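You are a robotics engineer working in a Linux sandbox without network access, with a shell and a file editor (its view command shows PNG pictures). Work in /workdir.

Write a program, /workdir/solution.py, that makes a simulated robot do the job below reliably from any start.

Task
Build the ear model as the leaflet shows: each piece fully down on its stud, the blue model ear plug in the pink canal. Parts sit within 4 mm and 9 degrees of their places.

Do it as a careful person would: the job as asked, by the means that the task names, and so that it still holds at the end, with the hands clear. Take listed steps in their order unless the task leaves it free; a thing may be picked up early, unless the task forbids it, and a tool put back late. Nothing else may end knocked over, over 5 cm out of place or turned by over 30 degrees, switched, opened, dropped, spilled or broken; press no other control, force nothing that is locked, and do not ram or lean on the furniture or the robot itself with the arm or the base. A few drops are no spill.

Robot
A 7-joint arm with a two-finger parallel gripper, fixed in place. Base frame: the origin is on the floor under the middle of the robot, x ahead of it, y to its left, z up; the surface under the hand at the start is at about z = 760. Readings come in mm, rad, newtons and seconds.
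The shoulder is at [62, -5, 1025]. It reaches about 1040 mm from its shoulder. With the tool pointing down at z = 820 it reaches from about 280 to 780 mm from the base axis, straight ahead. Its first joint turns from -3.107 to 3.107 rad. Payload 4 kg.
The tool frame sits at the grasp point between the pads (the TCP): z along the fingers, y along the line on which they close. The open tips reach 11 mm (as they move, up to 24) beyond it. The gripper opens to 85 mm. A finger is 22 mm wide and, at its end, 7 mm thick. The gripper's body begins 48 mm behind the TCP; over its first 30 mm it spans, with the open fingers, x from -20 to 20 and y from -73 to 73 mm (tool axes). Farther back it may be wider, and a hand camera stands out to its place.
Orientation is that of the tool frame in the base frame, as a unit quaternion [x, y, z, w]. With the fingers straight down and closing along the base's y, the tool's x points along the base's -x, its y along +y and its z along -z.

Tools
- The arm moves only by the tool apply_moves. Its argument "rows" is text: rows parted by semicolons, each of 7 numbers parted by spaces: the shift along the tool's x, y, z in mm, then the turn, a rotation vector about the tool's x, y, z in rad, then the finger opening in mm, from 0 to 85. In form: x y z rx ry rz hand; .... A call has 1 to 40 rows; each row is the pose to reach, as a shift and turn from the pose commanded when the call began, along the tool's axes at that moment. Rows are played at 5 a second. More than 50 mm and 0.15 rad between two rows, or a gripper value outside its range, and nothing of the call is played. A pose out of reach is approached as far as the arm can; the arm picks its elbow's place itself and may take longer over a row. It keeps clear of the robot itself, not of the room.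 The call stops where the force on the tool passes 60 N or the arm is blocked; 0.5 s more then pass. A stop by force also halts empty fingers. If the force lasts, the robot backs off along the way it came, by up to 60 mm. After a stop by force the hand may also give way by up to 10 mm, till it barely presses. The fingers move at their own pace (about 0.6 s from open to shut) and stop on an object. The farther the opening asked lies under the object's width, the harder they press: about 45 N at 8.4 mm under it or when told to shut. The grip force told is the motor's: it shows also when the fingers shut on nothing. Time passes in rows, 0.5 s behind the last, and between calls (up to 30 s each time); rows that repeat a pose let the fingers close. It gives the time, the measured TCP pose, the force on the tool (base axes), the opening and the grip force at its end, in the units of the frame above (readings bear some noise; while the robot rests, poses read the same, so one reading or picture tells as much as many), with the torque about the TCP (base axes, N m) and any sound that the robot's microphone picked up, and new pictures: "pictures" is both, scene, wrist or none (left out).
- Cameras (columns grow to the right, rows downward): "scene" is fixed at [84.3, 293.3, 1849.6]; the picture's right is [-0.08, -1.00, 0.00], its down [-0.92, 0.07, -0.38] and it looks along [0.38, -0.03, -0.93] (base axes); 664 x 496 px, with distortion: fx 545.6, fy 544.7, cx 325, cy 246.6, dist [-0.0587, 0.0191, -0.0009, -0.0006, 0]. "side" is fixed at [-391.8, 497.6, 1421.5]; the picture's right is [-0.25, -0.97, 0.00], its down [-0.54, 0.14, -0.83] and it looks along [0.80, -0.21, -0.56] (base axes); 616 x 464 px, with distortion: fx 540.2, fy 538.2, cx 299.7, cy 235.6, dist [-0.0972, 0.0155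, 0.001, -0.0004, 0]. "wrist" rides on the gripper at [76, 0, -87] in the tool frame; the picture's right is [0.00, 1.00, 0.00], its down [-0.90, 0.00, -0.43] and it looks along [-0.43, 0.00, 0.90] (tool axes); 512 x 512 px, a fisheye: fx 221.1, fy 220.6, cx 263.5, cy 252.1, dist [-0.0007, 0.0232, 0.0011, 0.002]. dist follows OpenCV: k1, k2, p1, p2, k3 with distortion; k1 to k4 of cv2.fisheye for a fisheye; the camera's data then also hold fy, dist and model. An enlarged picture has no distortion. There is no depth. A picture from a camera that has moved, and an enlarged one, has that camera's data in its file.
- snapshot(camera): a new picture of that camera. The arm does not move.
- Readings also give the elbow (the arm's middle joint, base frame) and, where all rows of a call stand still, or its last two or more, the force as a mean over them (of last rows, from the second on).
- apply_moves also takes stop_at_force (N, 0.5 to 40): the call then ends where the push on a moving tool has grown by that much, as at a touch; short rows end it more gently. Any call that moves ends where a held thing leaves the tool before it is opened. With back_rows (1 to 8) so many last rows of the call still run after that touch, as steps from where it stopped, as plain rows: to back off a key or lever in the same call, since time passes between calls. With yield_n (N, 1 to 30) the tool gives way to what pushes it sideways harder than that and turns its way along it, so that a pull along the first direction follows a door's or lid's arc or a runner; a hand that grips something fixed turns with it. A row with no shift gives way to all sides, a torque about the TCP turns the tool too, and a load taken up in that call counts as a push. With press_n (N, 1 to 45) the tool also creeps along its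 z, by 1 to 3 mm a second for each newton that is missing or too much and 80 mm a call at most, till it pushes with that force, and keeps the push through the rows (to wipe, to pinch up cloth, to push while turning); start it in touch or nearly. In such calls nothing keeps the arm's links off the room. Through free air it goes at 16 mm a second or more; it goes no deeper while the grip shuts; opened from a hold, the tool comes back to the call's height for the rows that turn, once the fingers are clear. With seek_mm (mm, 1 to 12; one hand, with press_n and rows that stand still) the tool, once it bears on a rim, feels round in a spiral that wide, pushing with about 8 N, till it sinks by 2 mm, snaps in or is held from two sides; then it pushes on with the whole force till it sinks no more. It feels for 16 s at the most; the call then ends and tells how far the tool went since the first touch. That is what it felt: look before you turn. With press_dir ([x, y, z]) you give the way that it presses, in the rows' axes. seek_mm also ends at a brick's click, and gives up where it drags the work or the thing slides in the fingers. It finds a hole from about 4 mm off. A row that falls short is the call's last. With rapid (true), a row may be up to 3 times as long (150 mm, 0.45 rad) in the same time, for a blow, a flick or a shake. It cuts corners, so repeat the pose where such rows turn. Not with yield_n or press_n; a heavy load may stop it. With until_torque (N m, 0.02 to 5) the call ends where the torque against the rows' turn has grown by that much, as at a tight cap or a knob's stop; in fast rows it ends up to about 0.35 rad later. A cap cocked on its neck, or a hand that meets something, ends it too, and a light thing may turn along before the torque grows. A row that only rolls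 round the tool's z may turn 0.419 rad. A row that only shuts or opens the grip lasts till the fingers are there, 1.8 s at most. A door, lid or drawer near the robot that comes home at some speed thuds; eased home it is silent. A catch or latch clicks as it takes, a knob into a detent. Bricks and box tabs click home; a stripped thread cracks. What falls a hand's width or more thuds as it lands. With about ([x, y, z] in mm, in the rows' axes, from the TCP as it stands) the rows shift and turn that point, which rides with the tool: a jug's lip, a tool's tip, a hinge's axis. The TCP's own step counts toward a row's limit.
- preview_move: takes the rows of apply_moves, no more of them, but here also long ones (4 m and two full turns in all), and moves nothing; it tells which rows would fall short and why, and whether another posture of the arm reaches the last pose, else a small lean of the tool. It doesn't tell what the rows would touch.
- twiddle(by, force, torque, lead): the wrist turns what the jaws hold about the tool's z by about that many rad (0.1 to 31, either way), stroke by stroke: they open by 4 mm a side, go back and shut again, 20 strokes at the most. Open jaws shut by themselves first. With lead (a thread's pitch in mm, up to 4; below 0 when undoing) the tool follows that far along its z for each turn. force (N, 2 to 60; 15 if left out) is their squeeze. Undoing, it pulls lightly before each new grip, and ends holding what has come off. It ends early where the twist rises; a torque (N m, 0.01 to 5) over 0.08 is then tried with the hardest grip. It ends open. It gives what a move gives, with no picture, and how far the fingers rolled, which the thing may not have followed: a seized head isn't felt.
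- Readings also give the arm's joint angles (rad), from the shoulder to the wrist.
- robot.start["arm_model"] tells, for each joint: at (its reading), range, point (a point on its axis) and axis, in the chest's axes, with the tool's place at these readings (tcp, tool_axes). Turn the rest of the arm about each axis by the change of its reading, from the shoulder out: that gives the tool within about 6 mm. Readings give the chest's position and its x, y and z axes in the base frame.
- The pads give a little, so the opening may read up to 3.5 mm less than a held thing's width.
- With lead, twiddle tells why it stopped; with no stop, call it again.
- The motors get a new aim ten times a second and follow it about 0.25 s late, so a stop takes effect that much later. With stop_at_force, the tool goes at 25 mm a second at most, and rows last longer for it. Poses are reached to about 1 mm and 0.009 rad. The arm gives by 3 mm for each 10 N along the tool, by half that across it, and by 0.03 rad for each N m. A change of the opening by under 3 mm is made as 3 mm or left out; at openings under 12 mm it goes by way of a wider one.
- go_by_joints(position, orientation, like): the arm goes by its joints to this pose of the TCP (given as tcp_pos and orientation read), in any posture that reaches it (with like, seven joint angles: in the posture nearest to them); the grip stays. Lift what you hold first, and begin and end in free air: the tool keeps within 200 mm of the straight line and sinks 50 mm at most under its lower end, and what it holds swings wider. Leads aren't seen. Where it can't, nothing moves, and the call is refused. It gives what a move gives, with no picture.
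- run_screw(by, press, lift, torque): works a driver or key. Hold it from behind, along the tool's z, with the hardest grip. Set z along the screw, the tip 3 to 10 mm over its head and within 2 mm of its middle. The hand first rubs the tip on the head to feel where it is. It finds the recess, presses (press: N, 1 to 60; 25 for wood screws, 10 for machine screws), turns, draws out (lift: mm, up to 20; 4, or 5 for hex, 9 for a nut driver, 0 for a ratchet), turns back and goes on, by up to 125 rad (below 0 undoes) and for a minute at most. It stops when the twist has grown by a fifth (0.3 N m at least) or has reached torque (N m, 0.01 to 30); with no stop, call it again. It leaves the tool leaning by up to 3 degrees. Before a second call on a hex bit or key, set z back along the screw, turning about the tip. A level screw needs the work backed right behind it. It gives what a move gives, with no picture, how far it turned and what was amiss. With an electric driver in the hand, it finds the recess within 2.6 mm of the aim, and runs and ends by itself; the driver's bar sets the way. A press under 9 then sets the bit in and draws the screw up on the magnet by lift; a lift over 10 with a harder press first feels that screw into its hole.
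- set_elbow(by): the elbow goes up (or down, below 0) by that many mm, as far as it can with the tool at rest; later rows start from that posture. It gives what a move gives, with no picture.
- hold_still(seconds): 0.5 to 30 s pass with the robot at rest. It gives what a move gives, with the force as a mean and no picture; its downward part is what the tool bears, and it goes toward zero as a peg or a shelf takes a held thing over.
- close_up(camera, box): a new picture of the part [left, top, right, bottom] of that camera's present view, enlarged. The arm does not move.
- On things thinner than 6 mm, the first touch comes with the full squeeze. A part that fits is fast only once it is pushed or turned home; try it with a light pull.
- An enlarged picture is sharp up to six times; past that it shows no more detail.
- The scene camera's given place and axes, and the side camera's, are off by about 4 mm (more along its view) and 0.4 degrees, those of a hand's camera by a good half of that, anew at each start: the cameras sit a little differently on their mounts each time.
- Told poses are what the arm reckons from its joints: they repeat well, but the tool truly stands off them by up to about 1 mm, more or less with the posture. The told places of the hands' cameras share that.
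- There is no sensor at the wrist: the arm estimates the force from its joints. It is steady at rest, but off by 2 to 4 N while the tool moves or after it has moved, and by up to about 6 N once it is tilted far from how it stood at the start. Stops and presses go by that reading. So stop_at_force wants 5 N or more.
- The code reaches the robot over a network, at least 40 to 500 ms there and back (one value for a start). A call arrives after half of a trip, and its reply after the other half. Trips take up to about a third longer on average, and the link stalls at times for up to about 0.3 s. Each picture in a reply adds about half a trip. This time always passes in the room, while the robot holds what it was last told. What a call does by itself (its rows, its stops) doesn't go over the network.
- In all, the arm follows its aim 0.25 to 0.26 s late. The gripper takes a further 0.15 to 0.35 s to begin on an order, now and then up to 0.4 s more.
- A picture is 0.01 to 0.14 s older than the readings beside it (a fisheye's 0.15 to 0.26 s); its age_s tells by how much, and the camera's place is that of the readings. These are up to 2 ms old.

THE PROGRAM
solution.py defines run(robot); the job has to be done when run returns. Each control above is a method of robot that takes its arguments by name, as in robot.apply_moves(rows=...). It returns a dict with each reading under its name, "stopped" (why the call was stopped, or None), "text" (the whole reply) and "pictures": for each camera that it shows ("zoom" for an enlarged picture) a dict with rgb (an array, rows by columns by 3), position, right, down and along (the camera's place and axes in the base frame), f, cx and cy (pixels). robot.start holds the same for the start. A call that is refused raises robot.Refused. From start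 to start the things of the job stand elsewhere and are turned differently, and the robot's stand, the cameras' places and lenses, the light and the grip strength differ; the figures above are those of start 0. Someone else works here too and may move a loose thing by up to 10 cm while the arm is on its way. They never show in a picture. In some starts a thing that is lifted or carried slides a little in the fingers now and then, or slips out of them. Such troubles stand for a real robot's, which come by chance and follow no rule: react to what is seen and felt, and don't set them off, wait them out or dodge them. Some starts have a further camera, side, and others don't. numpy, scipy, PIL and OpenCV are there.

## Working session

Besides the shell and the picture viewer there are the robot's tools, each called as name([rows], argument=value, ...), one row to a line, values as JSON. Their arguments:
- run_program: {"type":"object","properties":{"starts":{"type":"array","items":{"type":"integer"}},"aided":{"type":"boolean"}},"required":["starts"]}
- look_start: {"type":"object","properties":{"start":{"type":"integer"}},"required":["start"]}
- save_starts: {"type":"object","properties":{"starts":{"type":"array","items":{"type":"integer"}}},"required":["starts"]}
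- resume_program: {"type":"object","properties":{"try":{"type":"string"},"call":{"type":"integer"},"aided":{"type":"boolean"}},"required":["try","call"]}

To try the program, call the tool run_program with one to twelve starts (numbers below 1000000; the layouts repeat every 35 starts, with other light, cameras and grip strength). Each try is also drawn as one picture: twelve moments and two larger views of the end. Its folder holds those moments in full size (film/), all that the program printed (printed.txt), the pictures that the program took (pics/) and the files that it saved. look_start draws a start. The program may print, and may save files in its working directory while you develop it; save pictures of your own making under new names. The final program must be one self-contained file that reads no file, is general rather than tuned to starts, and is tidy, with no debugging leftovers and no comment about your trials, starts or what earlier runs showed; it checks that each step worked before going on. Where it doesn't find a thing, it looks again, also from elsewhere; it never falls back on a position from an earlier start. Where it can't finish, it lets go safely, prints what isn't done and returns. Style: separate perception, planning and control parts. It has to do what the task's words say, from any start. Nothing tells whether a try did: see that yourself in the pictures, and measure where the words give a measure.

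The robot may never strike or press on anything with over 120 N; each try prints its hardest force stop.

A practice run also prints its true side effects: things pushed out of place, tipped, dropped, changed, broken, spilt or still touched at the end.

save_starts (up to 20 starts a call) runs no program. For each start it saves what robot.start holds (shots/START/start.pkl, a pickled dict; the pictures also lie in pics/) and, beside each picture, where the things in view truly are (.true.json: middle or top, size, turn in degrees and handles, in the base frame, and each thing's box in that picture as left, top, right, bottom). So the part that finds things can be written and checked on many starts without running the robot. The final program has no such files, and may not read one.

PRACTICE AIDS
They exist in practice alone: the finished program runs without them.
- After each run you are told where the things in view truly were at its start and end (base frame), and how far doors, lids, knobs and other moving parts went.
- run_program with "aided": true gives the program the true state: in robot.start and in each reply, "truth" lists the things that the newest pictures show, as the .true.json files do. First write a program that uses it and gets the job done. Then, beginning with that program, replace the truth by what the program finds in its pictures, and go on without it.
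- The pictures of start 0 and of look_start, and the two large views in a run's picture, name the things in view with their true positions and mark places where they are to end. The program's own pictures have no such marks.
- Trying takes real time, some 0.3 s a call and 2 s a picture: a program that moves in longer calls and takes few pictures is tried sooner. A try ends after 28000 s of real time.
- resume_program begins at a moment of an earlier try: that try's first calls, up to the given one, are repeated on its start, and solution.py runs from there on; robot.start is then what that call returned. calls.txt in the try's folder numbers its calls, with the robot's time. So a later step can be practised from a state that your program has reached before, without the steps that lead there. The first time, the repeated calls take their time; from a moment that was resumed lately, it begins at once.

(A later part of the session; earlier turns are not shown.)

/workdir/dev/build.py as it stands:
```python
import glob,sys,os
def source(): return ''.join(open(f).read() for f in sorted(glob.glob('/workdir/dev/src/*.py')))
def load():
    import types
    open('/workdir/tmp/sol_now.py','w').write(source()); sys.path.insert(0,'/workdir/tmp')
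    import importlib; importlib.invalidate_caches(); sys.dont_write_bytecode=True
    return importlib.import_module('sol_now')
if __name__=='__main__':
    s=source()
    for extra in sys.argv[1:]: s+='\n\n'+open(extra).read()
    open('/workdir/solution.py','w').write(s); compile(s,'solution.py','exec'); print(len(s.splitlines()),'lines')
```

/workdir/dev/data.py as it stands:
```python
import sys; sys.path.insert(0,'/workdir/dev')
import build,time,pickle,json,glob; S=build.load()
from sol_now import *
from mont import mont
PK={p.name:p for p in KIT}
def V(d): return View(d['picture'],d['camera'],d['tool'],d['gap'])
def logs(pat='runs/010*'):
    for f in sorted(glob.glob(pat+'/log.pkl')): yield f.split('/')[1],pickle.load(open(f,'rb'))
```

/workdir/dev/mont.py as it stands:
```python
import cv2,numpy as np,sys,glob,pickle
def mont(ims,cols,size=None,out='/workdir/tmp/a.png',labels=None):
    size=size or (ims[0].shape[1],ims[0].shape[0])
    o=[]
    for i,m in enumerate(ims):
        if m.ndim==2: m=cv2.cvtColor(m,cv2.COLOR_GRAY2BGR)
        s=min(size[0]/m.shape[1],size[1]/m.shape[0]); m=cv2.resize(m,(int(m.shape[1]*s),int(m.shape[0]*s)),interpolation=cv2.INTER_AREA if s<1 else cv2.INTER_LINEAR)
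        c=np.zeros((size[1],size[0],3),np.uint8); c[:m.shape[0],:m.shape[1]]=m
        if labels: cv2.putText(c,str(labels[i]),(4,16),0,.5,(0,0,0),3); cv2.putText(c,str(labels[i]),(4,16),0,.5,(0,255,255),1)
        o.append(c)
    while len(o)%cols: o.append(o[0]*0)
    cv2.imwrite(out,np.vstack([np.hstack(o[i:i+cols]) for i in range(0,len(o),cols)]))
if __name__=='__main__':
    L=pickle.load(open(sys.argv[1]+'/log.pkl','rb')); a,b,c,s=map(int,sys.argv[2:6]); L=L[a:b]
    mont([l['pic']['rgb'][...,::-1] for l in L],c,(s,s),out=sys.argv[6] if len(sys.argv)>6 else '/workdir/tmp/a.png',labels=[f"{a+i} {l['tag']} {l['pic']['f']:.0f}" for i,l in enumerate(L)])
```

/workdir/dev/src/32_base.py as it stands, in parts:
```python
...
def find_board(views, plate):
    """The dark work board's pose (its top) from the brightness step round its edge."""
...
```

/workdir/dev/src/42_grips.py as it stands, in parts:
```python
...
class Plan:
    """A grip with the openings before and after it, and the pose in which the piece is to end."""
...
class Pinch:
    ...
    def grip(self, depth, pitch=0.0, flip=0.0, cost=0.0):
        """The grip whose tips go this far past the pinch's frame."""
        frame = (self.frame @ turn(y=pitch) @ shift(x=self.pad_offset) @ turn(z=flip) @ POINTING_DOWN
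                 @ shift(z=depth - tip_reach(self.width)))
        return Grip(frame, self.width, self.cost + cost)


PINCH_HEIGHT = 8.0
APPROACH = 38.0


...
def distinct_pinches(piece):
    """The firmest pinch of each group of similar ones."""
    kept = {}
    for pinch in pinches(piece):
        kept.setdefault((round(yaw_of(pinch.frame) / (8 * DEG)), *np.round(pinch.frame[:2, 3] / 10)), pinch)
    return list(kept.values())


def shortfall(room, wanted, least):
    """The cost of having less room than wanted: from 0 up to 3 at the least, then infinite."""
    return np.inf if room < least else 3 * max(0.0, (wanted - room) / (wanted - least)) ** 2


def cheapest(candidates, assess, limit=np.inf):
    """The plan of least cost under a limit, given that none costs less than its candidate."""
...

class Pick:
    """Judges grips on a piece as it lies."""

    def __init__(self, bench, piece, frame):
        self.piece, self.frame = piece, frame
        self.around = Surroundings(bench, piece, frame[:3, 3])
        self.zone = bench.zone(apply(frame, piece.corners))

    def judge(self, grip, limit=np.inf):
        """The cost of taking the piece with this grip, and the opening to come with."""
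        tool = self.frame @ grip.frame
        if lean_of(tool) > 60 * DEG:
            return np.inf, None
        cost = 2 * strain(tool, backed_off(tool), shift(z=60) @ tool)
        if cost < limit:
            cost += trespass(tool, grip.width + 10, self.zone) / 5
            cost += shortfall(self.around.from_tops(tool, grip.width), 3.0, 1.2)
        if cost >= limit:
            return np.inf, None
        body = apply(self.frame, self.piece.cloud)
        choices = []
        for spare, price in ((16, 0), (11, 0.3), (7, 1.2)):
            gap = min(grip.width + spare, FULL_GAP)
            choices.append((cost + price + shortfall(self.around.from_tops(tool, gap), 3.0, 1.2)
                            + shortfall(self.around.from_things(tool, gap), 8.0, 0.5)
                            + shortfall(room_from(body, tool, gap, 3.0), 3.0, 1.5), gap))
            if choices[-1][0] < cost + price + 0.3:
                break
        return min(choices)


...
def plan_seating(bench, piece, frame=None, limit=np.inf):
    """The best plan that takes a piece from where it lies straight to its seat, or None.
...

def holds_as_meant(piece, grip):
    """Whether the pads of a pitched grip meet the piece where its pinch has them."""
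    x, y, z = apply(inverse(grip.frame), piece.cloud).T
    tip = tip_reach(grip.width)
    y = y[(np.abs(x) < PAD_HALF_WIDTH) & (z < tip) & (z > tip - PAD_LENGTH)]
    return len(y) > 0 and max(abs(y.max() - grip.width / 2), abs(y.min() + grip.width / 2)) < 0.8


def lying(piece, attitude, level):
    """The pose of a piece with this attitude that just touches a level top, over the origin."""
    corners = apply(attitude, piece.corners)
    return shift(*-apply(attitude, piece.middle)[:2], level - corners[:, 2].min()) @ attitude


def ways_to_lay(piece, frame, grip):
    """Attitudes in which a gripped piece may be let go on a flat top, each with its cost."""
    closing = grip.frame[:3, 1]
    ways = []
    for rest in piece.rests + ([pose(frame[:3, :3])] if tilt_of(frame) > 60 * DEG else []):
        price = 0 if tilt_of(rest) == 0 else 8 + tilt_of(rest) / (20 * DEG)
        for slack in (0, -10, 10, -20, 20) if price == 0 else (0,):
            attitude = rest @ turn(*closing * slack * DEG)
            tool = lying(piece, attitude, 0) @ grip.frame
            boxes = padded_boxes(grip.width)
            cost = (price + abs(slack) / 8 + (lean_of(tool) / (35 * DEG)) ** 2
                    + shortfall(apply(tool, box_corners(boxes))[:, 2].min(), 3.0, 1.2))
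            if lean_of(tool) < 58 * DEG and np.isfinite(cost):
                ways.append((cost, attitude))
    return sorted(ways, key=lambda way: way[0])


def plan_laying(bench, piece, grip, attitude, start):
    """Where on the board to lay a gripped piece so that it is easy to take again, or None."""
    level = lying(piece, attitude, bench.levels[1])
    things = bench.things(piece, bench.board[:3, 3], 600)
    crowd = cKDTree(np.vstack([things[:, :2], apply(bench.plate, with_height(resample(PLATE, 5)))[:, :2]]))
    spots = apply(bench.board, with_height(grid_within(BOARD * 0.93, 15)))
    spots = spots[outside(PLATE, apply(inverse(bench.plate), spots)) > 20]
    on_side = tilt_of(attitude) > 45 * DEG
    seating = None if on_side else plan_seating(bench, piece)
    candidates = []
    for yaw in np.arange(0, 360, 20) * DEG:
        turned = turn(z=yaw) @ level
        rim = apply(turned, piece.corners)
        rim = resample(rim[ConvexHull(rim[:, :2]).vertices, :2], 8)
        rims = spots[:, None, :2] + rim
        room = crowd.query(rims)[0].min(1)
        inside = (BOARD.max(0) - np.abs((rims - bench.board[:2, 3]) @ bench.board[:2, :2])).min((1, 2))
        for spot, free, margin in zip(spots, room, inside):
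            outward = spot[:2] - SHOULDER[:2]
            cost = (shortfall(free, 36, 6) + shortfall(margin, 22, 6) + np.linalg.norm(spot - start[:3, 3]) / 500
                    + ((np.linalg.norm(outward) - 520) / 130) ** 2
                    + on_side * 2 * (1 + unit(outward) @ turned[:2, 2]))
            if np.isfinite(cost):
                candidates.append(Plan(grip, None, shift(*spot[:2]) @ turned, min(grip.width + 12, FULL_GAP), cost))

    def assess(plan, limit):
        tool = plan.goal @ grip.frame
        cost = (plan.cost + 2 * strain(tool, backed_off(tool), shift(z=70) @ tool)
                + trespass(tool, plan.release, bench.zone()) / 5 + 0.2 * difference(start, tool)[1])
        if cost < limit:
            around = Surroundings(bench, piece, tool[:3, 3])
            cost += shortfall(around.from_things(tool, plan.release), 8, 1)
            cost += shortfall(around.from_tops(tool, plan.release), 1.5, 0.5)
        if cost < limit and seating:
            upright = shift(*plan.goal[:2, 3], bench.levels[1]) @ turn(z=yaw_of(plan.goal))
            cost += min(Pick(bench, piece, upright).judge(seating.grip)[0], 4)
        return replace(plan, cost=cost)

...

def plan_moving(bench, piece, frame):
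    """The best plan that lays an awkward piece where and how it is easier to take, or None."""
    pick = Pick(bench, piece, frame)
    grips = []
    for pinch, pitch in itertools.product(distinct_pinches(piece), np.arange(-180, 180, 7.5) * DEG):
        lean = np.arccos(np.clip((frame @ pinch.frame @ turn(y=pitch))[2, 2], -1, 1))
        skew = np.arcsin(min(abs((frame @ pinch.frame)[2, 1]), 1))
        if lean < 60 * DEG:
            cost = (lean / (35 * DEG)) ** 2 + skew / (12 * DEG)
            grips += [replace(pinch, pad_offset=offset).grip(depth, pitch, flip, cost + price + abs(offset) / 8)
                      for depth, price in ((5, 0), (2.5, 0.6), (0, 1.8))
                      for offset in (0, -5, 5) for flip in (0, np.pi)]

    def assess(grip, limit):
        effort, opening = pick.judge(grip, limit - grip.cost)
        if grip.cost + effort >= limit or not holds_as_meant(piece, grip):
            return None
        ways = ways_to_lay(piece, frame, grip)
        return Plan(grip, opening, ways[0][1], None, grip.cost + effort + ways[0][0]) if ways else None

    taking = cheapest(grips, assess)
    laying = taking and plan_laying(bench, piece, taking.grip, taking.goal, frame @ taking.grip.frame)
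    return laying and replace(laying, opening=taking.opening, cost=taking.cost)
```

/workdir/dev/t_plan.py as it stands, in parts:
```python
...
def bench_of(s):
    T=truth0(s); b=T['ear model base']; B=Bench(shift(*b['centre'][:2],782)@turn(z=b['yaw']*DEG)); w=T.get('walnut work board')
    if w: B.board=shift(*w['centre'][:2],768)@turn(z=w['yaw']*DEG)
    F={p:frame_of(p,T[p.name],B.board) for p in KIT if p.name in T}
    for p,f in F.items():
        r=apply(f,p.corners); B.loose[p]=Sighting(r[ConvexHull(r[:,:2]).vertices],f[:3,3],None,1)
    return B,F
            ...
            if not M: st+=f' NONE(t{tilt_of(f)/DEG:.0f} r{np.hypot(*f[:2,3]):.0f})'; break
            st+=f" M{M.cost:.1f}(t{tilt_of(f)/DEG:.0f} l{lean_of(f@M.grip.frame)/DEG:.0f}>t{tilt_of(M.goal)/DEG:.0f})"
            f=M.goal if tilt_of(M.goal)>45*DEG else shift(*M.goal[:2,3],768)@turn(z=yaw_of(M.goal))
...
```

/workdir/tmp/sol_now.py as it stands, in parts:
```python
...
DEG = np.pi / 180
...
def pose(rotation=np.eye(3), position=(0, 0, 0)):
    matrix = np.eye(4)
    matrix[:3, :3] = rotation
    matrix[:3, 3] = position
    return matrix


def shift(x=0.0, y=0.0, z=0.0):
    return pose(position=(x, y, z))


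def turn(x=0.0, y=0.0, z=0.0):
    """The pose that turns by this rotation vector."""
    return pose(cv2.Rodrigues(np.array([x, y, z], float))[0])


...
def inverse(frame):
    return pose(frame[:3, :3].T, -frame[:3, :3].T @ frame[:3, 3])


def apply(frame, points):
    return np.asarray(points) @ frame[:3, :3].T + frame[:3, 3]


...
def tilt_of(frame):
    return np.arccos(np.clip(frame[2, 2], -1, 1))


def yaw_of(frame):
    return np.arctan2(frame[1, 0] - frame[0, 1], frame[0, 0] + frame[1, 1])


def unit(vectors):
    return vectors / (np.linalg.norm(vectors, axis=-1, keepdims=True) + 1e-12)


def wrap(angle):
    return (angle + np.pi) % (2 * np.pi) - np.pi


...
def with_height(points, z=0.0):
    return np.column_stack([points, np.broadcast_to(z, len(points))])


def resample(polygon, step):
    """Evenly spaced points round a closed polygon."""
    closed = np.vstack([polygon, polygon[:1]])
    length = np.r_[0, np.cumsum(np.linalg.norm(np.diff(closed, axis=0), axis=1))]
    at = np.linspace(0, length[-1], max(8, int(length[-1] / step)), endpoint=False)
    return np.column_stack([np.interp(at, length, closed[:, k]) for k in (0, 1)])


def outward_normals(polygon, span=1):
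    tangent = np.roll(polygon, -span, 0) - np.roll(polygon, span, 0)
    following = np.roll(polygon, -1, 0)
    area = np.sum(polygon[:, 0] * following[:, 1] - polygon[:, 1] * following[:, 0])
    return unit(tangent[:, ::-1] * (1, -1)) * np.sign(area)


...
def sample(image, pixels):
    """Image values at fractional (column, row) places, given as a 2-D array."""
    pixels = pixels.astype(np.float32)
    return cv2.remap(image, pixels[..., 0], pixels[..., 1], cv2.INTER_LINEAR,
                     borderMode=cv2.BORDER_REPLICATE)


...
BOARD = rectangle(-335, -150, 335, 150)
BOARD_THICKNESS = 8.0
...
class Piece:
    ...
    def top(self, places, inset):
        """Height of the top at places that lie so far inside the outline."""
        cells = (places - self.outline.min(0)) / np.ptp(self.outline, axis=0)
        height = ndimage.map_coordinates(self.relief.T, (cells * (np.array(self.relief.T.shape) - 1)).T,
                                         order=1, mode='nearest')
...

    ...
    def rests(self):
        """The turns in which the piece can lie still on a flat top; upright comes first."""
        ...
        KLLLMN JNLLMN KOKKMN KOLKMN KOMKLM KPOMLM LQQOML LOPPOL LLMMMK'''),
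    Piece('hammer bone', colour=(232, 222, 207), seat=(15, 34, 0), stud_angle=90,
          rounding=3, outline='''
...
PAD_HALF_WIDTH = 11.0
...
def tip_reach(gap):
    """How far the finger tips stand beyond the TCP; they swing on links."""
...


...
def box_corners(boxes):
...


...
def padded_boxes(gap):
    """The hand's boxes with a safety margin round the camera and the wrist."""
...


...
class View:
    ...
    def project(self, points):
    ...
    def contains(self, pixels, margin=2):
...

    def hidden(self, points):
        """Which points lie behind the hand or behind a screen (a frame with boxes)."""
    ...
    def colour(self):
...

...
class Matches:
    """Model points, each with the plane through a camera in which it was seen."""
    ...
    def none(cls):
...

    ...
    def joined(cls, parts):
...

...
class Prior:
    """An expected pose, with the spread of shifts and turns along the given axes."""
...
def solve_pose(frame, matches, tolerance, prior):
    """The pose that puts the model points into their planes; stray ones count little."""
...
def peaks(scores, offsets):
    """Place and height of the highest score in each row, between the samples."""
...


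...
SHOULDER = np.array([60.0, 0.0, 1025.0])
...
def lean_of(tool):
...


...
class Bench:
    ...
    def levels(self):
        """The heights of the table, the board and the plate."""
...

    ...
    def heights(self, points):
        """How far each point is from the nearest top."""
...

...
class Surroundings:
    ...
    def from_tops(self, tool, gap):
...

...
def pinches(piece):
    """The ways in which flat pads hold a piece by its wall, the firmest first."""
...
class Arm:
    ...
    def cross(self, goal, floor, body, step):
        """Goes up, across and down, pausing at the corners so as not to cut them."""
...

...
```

View /workdir/tmp/a.png

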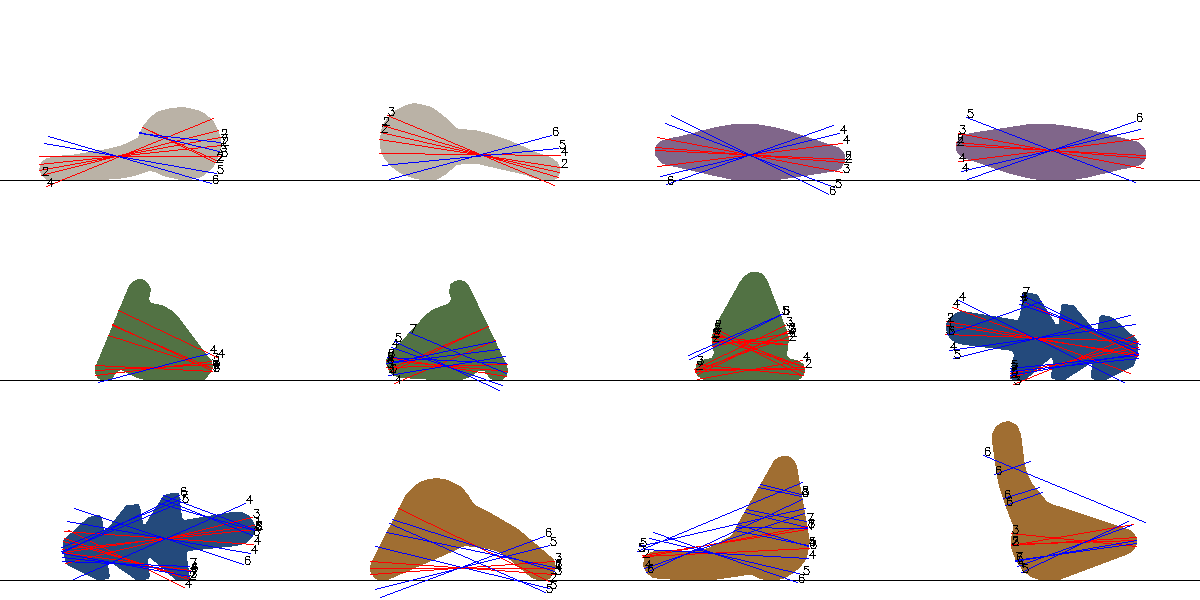

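```bash
cd /workdir && python - <<'EOF'
p='/workdir/dev/src/42_grips.py'; s=open(p).read()
a=s.index('def holds_as_meant'); b=s.index('def lying')
s=s[:a]+'''def bite(piece, grip):
    """How far within the pads' rims the places lie that they meet first; 0 if not as planned."""
    x, y, z = apply(inverse(grip.frame), piece.surface).T
    within = np.minimum(PAD_HALF_WIDTH - np.abs(x), tip_reach(grip.width) - z)
    y, within = y[within > 0], within[within > 0]
    if not len(y) or np.abs(y).max() > grip.width / 2 + 0.8:
        return 0.0
    return min(within[side * y > grip.width / 2 - 0.15].max(initial=0) for side in (1, -1))


'''+s[b:]
a=s.index('def ways_to_lay'); b=s.index('def plan_laying')
s=s[:a]+'''def rocks_back(piece, axis, angle):
    """Whether an upright piece, tipped by this angle, safely falls back on its base."""
    now, farther = (apply(lying(piece, turn(*axis * a), 0), piece.middle)[2]
                    for a in (angle, angle + np.sign(angle) * 12 * DEG))
    return farther >= now


def way_to_lay(piece, frame, grip):
    """The best attitude in which to let go of a gripped piece on a flat top: cost and turn."""
    closing = grip.frame[:3, 1]
    sides = piece.rests[1:] + ([pose(frame[:3, :3])] if tilt_of(frame) > 60 * DEG else [])
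    ways = [(abs(slack) / (8 * DEG), turn(*closing * slack), slack) for slack in np.arange(-32, 33, 4) * DEG]
    ways += [(14 + tilt_of(rest) / (20 * DEG), rest, 0) for rest in sides]
    best = (np.inf, None)
    for price, attitude, slack in sorted(ways, key=lambda way: way[0]):
        lean = lean_of(attitude @ grip.frame)
        cost = price + (lean / (35 * DEG)) ** 2
        if lean < STEEPEST_LEAN and cost < best[0] and rocks_back(piece, closing, slack):
            hand = apply(lying(piece, attitude, 0) @ grip.frame, box_corners(padded_boxes(grip.width)))
            cost += shortfall(hand[:, 2].min(), 3.0, 0.8)
            best = (cost, attitude) if cost < best[0] else best
    return best


'''+s[b:]
a=s.index('def plan_moving')
s=s[:a]+'''def plan_moving(bench, piece, frame):
    """The best plan that lays an awkward piece where and how it is easier to take, or None."""
    pick = Pick(bench, piece, frame)
    grips = []
    for pinch, pitch in itertools.product(distinct_pinches(piece), np.arange(-180, 180, 6) * DEG):
        pitched = frame @ pinch.frame @ turn(y=pitch)
        lean, skew = tilt_of(pitched), np.arcsin(min(abs(pitched[2, 1]), 1))
        if lean > STEEPEST_LEAN:
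            continue
        for offset in (0, -4, 4, -8, 8):
            tips = itertools.product((offset - PAD_HALF_WIDTH, offset + PAD_HALF_WIDTH),
                                     (-pinch.width / 2 - 9, pinch.width / 2 + 9), [0])
            depth = min(5, (bench.heights(apply(pitched, list(tips))).min() - 2) / np.cos(lean))
            cost = (lean / (35 * DEG)) ** 2 + skew / (12 * DEG) + abs(offset) / 8
            grips += [replace(pinch, pad_offset=offset).grip(depth - less, pitch, flip, cost + less / 4)
                      for less in (0, 2.5) for flip in (0, np.pi) if depth - less > -3]

    def assess(grip, limit):
        cost, attitude = way_to_lay(piece, frame, grip)
        if grip.cost + cost < limit:
            cost += shortfall(bite(piece, grip), 4.5, 0.9)
        if grip.cost + cost >= limit:
            return None
        effort, opening = pick.judge(grip, limit - grip.cost - cost)
        return Plan(grip, opening, attitude, None, grip.cost + cost + effort)

    taking = cheapest(grips, assess)
    laying = taking and plan_laying(bench, piece, taking.grip, taking.goal, frame @ taking.grip.frame)
    return laying and replace(laying, opening=taking.opening, cost=taking.cost)
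'''
s=s.replace("APPROACH = 38.0","APPROACH = 38.0\nSTEEPEST_LEAN = 63 * DEG").replace("if lean_of(tool) > 60 * DEG:","if lean_of(tool) > STEEPEST_LEAN:")
open(p,'w').write(s)
p='/workdir/dev/t_plan.py'; s=open(p).read()
s=s.replace('>t{tilt_of(M.goal)/DEG:.0f})"','>t{tilt_of(M.goal)/DEG:.0f} l{lean_of(M.goal@M.grip.frame)/DEG:.0f} b{bite(p,M.grip):.1f})"')
open(p,'w').write(s)
EOF
export OMP_NUM_THREADS=1; (timeout 560 python dev/t_plan.py "[6,19,25,23,4]" > tmp/p0.txt 2>&1 &) ; sleep 1; timeout 560 python dev/t_plan.py "[26,28,29,33,8]" > tmp/p1.txt 2>&1; while pgrep -f t_plan.py >/dev/null; do sleep 2; done; cat tmp/p0.txt tmp/p1.txt | sort -n | cut -c1-400
```

```text
4 15s  | bala M2.6(t15 l3>t4 l8 b9.0) | nerv M5.0(t29 l17>t4 l26 b4.8) | mode M2.6(t0 l12>t0 l12 b6.1)
6 19s  | thro M18.1(t32 l34>t0 l18 b4.3) | wide S1.6 | mode M10.6(t93 l3>t32 l58 b3.2)
8 12s  | bala M3.0(t10 l9>t0 l18 b7.1) | thro M5.1(t0 l24>t0 l24 b3.0)
19 11s  | bala M1.7(t8 l8>t0 l0 b10.1) | hamm M26.4(t94 l2>t94 l2 b1.6) M25.6(t94 l2>t94 l2 b1.8) M25.6(t94 l2>t94 l2 b1.8) M25.6(t94 l2>t94 l2 b1.8)
23 13s  | anvi M4.4(t28 l16>t4 l20 b6.1) | hamm M3.3(t0 l0>t0 l0 b2.8)
25 25s  | bala M4.2(t0 l30>t0 l30 b5.1) | hamm S1.6 | eard M21.0(t99 l9>t99 l9 b4.8) M21.4(t99 l3>t99 l3 b3.6) M21.4(t99 l3>t99 l3 b3.6) M21.4(t99 l3>t99 l3 b3.6) | narr M2.1(t0 l12>t0 l12 b9.4) | mode M2.8(t13 l10>t0 l6 b8.4)
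26 17s  | coch M2.7(t0 l24>t0 l24 b3.6) | hamm M26.5(t92 l4>t92 l4 b1.1) M26.5(t92 l4>t92 l4 b1.1) M26.5(t92 l4>t92 l4 b1.1) M26.5(t92 l4>t92 l4 b1.1)
28 17s  | coch M1.6(t0 l6>t0 l6 b6.9) | bala M2.3(t13 l7>t4 l2 b10.3) | hamm NONE(t94 r282) | wide S1.6 | mode M2.6(t18 l6>t4 l8 b9.7)
29 17s  | coch M1.7(t0 l6>t0 l6 b6.4) | bala M2.8(t0 l12>t0 l12 b5.4) | hamm M17.2(t92 l2>t32 l58 b0.9)
33 10s  | coch M1.8(t15 l3>t4 l8 b8.2) | stir M9.6(t94 l24>t24 l48 b3.0)
```

```bash
cd /workdir && cat > tmp/r.py <<'EOF'
import sys; sys.path.insert(0,'/workdir/dev')
from t_plan import *
B,F=bench_of(25); B.loose={}
for name,k in [('eardrum',3),('eardrum',4),('hammer bone',4),('hammer bone',5)]:
    p=PK[name]; f=shift(*apply(B.board,[250,60,0])[:2])@lying(p,p.rests[k],768); print(name,np.round(p.middle,1),[a for a in range(-44,45,4) if rocks_back(p,np.array([0,1.,0]),a*DEG)])
    for q in sorted(pinches(p),key=lambda q:q.cost+abs((f@q.frame)[2,1])*20)[:1]:
        A=f@q.frame; e=apply(A,[[0,q.width/2,0],[0,-q.width/2,0]])[:,2]-768; c=q.frame[:3,1]
        print('  cost %.1f w %.1f skew %.1f ends'%(q.cost,q.width,np.arcsin(A[2,1])/DEG),np.round(e,1),[a for a in range(-44,45,4) if rocks_back(p,c,a*DEG)])
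        for pitch in np.arange(-180,180,12)*DEG:
            pit=A@turn(y=pitch); lean=tilt_of(pit)
            if lean>62*DEG or abs(pitch)>95*DEG: continue
            o=''
            for off in (0,-4,4,-8,8):
                tips=list(itertools.product((off-11,off+11),(-q.width/2-9,q.width/2+9),[0])); d=min(5,(B.heights(apply(pit,tips)).min()-2)/np.cos(lean))
                g=[replace(q,pad_offset=off).grip(d,pitch,fl) for fl in (0,np.pi)]; w=[way_to_lay(p,f,x)[0] for x in g]; o+=f' | d{d:.0f} b{bite(p,g[0]):.1f} w{min(w):.0f}'
            print('    pitch %.0f lean %.0f'%(pitch/DEG,lean/DEG),o)
EOF
python tmp/r.py
```

```text
eardrum [-0.2  0.2  7.8] [-44, -40, -36, -32, -28, -24, -20, -16, -12, -8, -4, 0, 4, 8, 12, 16, 20, 24, 28, 32, 36, 40, 44]
  cost 1.9 w 47.4 skew -0.7 ends [6.1 6.7] [-32, -28, -24, -20, -16, -12, -8, -4, 0, 4, 8, 12, 16, 20, 24, 28, 32, 36]
    pitch 36 lean 54  | d-8 b0.0 w1 | d-8 b0.0 w1 | d-3 b0.7 w1 | d-6 b0.0 w1 | d3 b2.7 w3
    pitch 48 lean 42  | d-5 b0.0 w2 | d-8 b0.0 w2 | d-1 b1.8 w3 | d-5 b0.0 w2 | d3 b2.7 w4
    pitch 60 lean 30  | d-2 b0.2 w4 | d-4 b0.0 w3 | d1 b2.5 w5 | d-6 b0.0 w3 | d3 b2.8 w20
    pitch 72 lean 18  | d1 b1.8 w5 | d-1 b0.5 w4 | d2 b3.1 w19 | d-2 b0.0 w4 | d3 b3.0 w19
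    pitch 84 lean 6  | d3 b3.2 w19 | d2 b2.8 w6 | d3 b3.5 w19 | d2 b2.4 w6 | d4 b3.5 w19
eardrum [-0.2  0.2  7.8] [-44, -40, -36, -32, -28, -24, -20, -16, -12, -8, -4, 0, 4, 8, 12, 16, 20, 24, 28, 32, 36, 40, 44]
  cost 1.9 w 47.4 skew 0.9 ends [7.9 7.2] [-32, -28, -24, -20, -16, -12, -8, -4, 0, 4, 8, 12, 16, 20, 24, 28, 32, 36]
    pitch -84 lean 6  | d4 b4.2 w19 | d4 b4.5 w19 | d3 b3.8 w6 | d5 b4.5 w19 | d3 b3.4 w6
    pitch -72 lean 18  | d2 b2.8 w6 | d3 b3.9 w19 | d0 b1.5 w4 | d4 b3.9 w19 | d-1 b0.2 w4
    pitch -60 lean 30  | d-1 b1.2 w4 | d2 b3.6 w5 | d-3 b0.0 w3 | d4 b3.5 w20 | d-5 b0.0 w3
    pitch -48 lean 42  | d-3 b0.0 w2 | d0 b3.0 w3 | d-7 b0.0 w2 | d4 b3.4 w5 | d-7 b0.0 w2
    pitch -36 lean 54  | d-7 b0.0 w1 | d-1 b2.2 w2 | d-10 b0.0 w1 | d4 b3.5 w4 | d-5 b0.0 w1
hammer bone [-0.9 -6.8  8. ] [-40, -36, -32, -28, -24, -20, -16, -12, -8, -4, 0, 4, 8, 12, 16, 20, 24, 28, 32, 36, 40]
  cost 3.4 w 45.3 skew 0.1 ends [6.  5.9] [-36, -32, -28, -24, -20, -16, -12, -8, -4, 0, 4, 8, 12, 16, 20, 24, 28, 32, 36, 40, 44]
    pitch 36 lean 54  | d-8 b0.0 w1 | d-7 b0.0 w1 | d-3 b0.0 w1 | d-6 b0.0 w1 | d3 b0.7 w3
    pitch 48 lean 42  | d-5 b0.0 w2 | d-8 b0.0 w2 | d-1 b0.0 w3 | d-5 b0.0 w2 | d3 b0.7 w5
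    pitch 60 lean 30  | d-2 b0.0 w4 | d-4 b0.0 w3 | d0 b0.0 w5 | d-6 b0.0 w3 | d3 b0.8 w20
    pitch 72 lean 18  | d1 b0.0 w5 | d-1 b0.0 w4 | d2 b0.4 w19 | d-2 b0.0 w4 | d3 b0.9 w19
    pitch 84 lean 6  | d3 b0.5 w19 | d2 b0.1 w6 | d3 b0.9 w19 | d2 b0.0 w6 | d4 b1.1 w19
hammer bone [-0.9 -6.8  8. ] [-40, -36, -32, -28, -24, -20, -16, -12, -8, -4, 0, 4, 8, 12, 16, 20, 24, 28, 32, 36, 40]
  cost 3.8 w 45.1 skew -0.8 ends [6.2 6.8] [-40, -36, -32, -28, -24, -20, -16, -12, -8, -4, 0, 4, 8, 12, 16, 20, 24, 28, 32, 36, 40, 44]
    pitch 36 lean 54  | d-8 b0.0 w1 | d-8 b0.0 w1 | d-3 b0.0 w1 | d-6 b0.0 w1 | d3 b0.8 w3
    pitch 48 lean 42  | d-4 b0.0 w2 | d-8 b0.0 w2 | d-1 b0.0 w3 | d-6 b0.0 w2 | d3 b0.8 w4
    pitch 60 lean 30  | d-2 b0.0 w4 | d-4 b0.0 w3 | d1 b0.1 w5 | d-6 b0.0 w3 | d3 b0.8 w20
    pitch 72 lean 18  | d1 b0.0 w5 | d-1 b0.0 w4 | d2 b0.4 w19 | d-2 b0.0 w4 | d3 b0.9 w19
    pitch 84 lean 6  | d3 b0.4 w19 | d3 b0.0 w6 | d3 b0.9 w19 | d2 b0.0 w6 | d4 b1.0 w19
```

```bash
cd /workdir && python - <<'EOF'
p='/workdir/dev/src/42_grips.py'; s=open(p).read()
s=s.replace('''class Pick:
    """Judges grips on a piece as it lies."""

    def __init__(self, bench, piece, frame):
        self.piece, self.frame = piece, frame
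''','''def tip_cost(room):
    return shortfall(room, 3.0, 0.6)


class FreePick:
    """Judges grips on a piece that lies alone on a flat top."""

    def __init__(self, piece, attitude):
        self.piece, self.frame = piece, lying(piece, attitude, 0)

    def heights(self, points):
        return points[:, 2]

    def judge(self, grip, limit=np.inf):
        return tip_cost(apply(self.frame @ grip.frame, box_corners(padded_boxes(grip.width)))[:, 2].min()), None


class Pick:
    """Judges grips on a piece as it lies."""

    def __init__(self, bench, piece, frame):
        self.piece, self.frame, self.heights = piece, frame, bench.heights
''')
s=s.replace("shortfall(self.around.from_tops(tool, grip.width), 3.0, 1.2)","tip_cost(self.around.from_tops(tool, grip.width))")
s=s.replace("shortfall(self.around.from_tops(tool, gap), 3.0, 1.2)","tip_cost(self.around.from_tops(tool, gap))")
s=s.replace('''            hand = apply(lying(piece, attitude, 0) @ grip.frame, box_corners(padded_boxes(grip.width)))
            cost += shortfall(hand[:, 2].min(), 3.0, 0.8)
''','''            cost += FreePick(piece, attitude).judge(grip)[0]
''')
s=s.replace('''    on_side = tilt_of(attitude) > 45 * DEG
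    seating = None if on_side else plan_seating(bench, piece)
''','''    upright = tilt_of(attitude) < 45 * DEG
    rest = lying(piece, turn(z=yaw_of(attitude)), bench.levels[1]) if upright else level
    sequel = plan_seating(bench, piece) if upright else plan_taking(FreePick(piece, attitude))
''')
s=s.replace('''            outward = spot[:2] - SHOULDER[:2]
''','').replace('''                    + ((np.linalg.norm(outward) - 520) / 130) ** 2
                    + on_side * 2 * (1 + unit(outward) @ turned[:2, 2]))''','''                    + ((np.linalg.norm(spot[:2] - SHOULDER[:2]) - 520) / 150) ** 2)''')
s=s.replace('''        if cost < limit and seating:
            upright = shift(*plan.goal[:2, 3], bench.levels[1]) @ turn(z=yaw_of(plan.goal))
            cost += min(Pick(bench, piece, upright).judge(seating.grip)[0], 4)
''','''        if cost < limit and sequel:
            pick = Pick(bench, piece, plan.goal @ inverse(level) @ rest)
            cost += min(pick.judge(sequel.grip)[0], 4 if upright else 20)
''')
s=s.replace('''def plan_moving(bench, piece, frame):
    """The best plan that lays an awkward piece where and how it is easier to take, or None."""
    pick = Pick(bench, piece, frame)
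''','''def plan_taking(pick):
    """The best grip for setting an awkward piece right; the plan's goal is only its attitude."""
    piece, frame = pick.piece, pick.frame
''')
s=s.replace('''            depth = min(5, (bench.heights(apply(pitched, list(tips))).min() - 2) / np.cos(lean))
''','''            depth = min(5.5, (pick.heights(apply(pitched, list(tips))).min() - 1.1) / np.cos(lean))
''').replace("for less in (0, 2.5) for flip","for less in (0, 1, 2.5) for flip")
s=s.replace("shortfall(bite(piece, grip), 4.5, 0.9)","shortfall(bite(piece, grip), 4.5, 0.7)")
s=s.replace('''    taking = cheapest(grips, assess)
''','''    return cheapest(grips, assess)


def plan_moving(bench, piece, frame):
    """The best plan that lays an awkward piece where and how it is easier to take, or None."""
    taking = plan_taking(Pick(bench, piece, frame))
''')
s=s.replace("(round(yaw_of(pinch.frame) / (8 * DEG))","(round(yaw_of(pinch.frame) / (6 * DEG))")
s=s.replace("ways += [(14 + tilt_of","ways += [(17 + tilt_of")
open(p,'w').write(s)
EOF
export OMP_NUM_THREADS=1; (timeout 560 python dev/t_plan.py "[6,19,25]" > tmp/p0.txt 2>&1 &) ; sleep 1; timeout 560 python dev/t_plan.py "[26,28,29,33]" > tmp/p1.txt 2>&1; while pgrep -f t_plan.py >/dev/null; do sleep 2; done; cat tmp/p0.txt tmp/p1.txt | sort -n | cut -c1-400
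```

```text
6 26s  | thro M19.0(t32 l35>t0 l18 b5.2) | wide S1.6 | mode M10.6(t93 l3>t32 l58 b3.1)
19 12s  | bala M1.9(t8 l8>t0 l0 b10.6) | hamm M18.8(t94 l4>t32 l58 b1.2)
25 43s  | bala M3.8(t0 l30>t0 l30 b3.8) | hamm S1.6 | eard M24.1(t99 l9>t99 l9 b4.8) M9.2(t99 l51>t20 l28 b2.8) | narr M2.1(t0 l12>t0 l12 b9.8) | mode M2.8(t13 l10>t0 l6 b8.3)
26 17s  | coch M2.6(t0 l24>t0 l24 b4.6) | hamm M17.7(t92 l3>t32 l58 b1.4)
28 22s  | coch M1.6(t0 l6>t0 l6 b7.5) | bala M2.2(t13 l7>t0 l6 b10.0) | hamm M21.4(t94 l4>t28 l62 b1.0) | wide S1.6 | mode M2.6(t18 l12>t0 l6 b9.3)
29 21s  | coch M1.7(t0 l6>t0 l6 b7.0) | bala M2.8(t0 l12>t0 l12 b6.3) | hamm M16.4(t92 l8>t32 l58 b0.7)
33 13s  | coch M1.8(t15 l3>t4 l8 b9.1) | stir M9.3(t94 l24>t28 l44 b4.0)
```

```bash
cd /workdir && cat >> dev/src/32_base.py <<'EOF'


def match_board(view, board, reach):
    """Matches the board's outline with the sharp steps in brightness within this many mm of it."""
    rim = resample(BOARD, 5)
    normals = outward_normals(rim)
    eye = apply(inverse(board), view.camera[:3, 3])
    points = with_height(rim, -BOARD_THICKNESS * (((eye[:2] - rim) * normals).sum(1) > 0))
    places = apply(board, points)
    pixels = view.project(places)
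    keep = view.contains(pixels, 12) & ~view.hidden(places)
    if not keep.any():
        return Matches.none()
    offsets = np.arange(-reach - 1, reach + 1.1, 0.25)
    lines = points[keep, None] + with_height(normals[keep])[:, None] * offsets[:, None]
    along = with_height(normals[keep, ::-1] * (-1, 1))[:, None]
    brightness = sum(sample(view.colour[..., 0], view.project(apply(board, lines + along * side).reshape(-1, 3))
                            .reshape(*lines.shape[:2], 2)) for side in (-2, -1, 0, 1, 2)) / 5
    found, rise, _ = peaks(brightness[:, 6:] - brightness[:, :-6], offsets[3:-3])
    seen = apply(board, points[keep] + with_height(normals[keep]) * found[:, None])
    planes = unit(np.cross(seen - view.camera[:3, 3], along[:, 0] @ board[:3, :3].T))
    return Matches(points[keep], planes, planes @ view.camera[:3, 3], np.clip(rise / 0.15 - 0.3, 0, 1) * (rise < 0.7))


def refit_board(views, board, reaches=(10, 5, 3)):
    prior = Prior(board, (reaches[0], reaches[0], 0.01, 1e-5, 1e-5, reaches[0] / 600), board[:3, :3])
    for reach in reaches:
        board = solve_pose(board, Matches.joined([match_board(view, board, reach) for view in views]), 0.4 * reach, prior)
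    return board
EOF
cat > tmp/r.py <<'EOF'
import sys; sys.path.insert(0,'/workdir/dev')
from data import *
for n,L in logs():
    sv=[V(d) for d in L['survey']]; w=L['truth'].get('walnut work board'); P=L['plate']
    if not w: continue
    b=find_board(sv,P); r=refit_board(sv,b); W=shift(*w['centre'][:2],768)@turn(z=w['yaw']*DEG)
    print(n,round(P[2,3],1),*[(np.round(apply(inverse(W),x[:3,3])[:2],1).tolist(),round(float(wrap(yaw_of(x)-w['yaw']*DEG)/DEG),2)) for x in (b,r)],np.round(apply(inverse(W),P[:3,3]),1))
EOF
python tmp/r.py
```

```text
010_start19 780.6 ([-5.9, 2.9], 0.67) ([0.8, -0.0], -0.12) [  0.4 -40.   12.6]
010_start22 781.3 ([-6.2, 4.8], 0.61) ([-3.0, 1.5], -0.43) [ -0.7 -41.2  13.3]
010_start25 781.6 ([1.6, 3.6], 0.38) ([0.8, -0.1], -0.06) [ -0.5 -40.3  13.6]
010_start33 779.7 ([6.5, 2.7], 0.12) ([-0.2, 2.3], -0.02) [ -0.5 -40.3  11.7]
010_start6 786.6 ([-6.0, 4.0], 0.27) ([-0.6, 3.0], 0.04) [  0.1 -40.   18.6]
010_start8 782.2 ([-5.3, 3.9], 0.71) ([-0.4, 1.8], 0.32) [ -0.1 -40.1  14.2]
```

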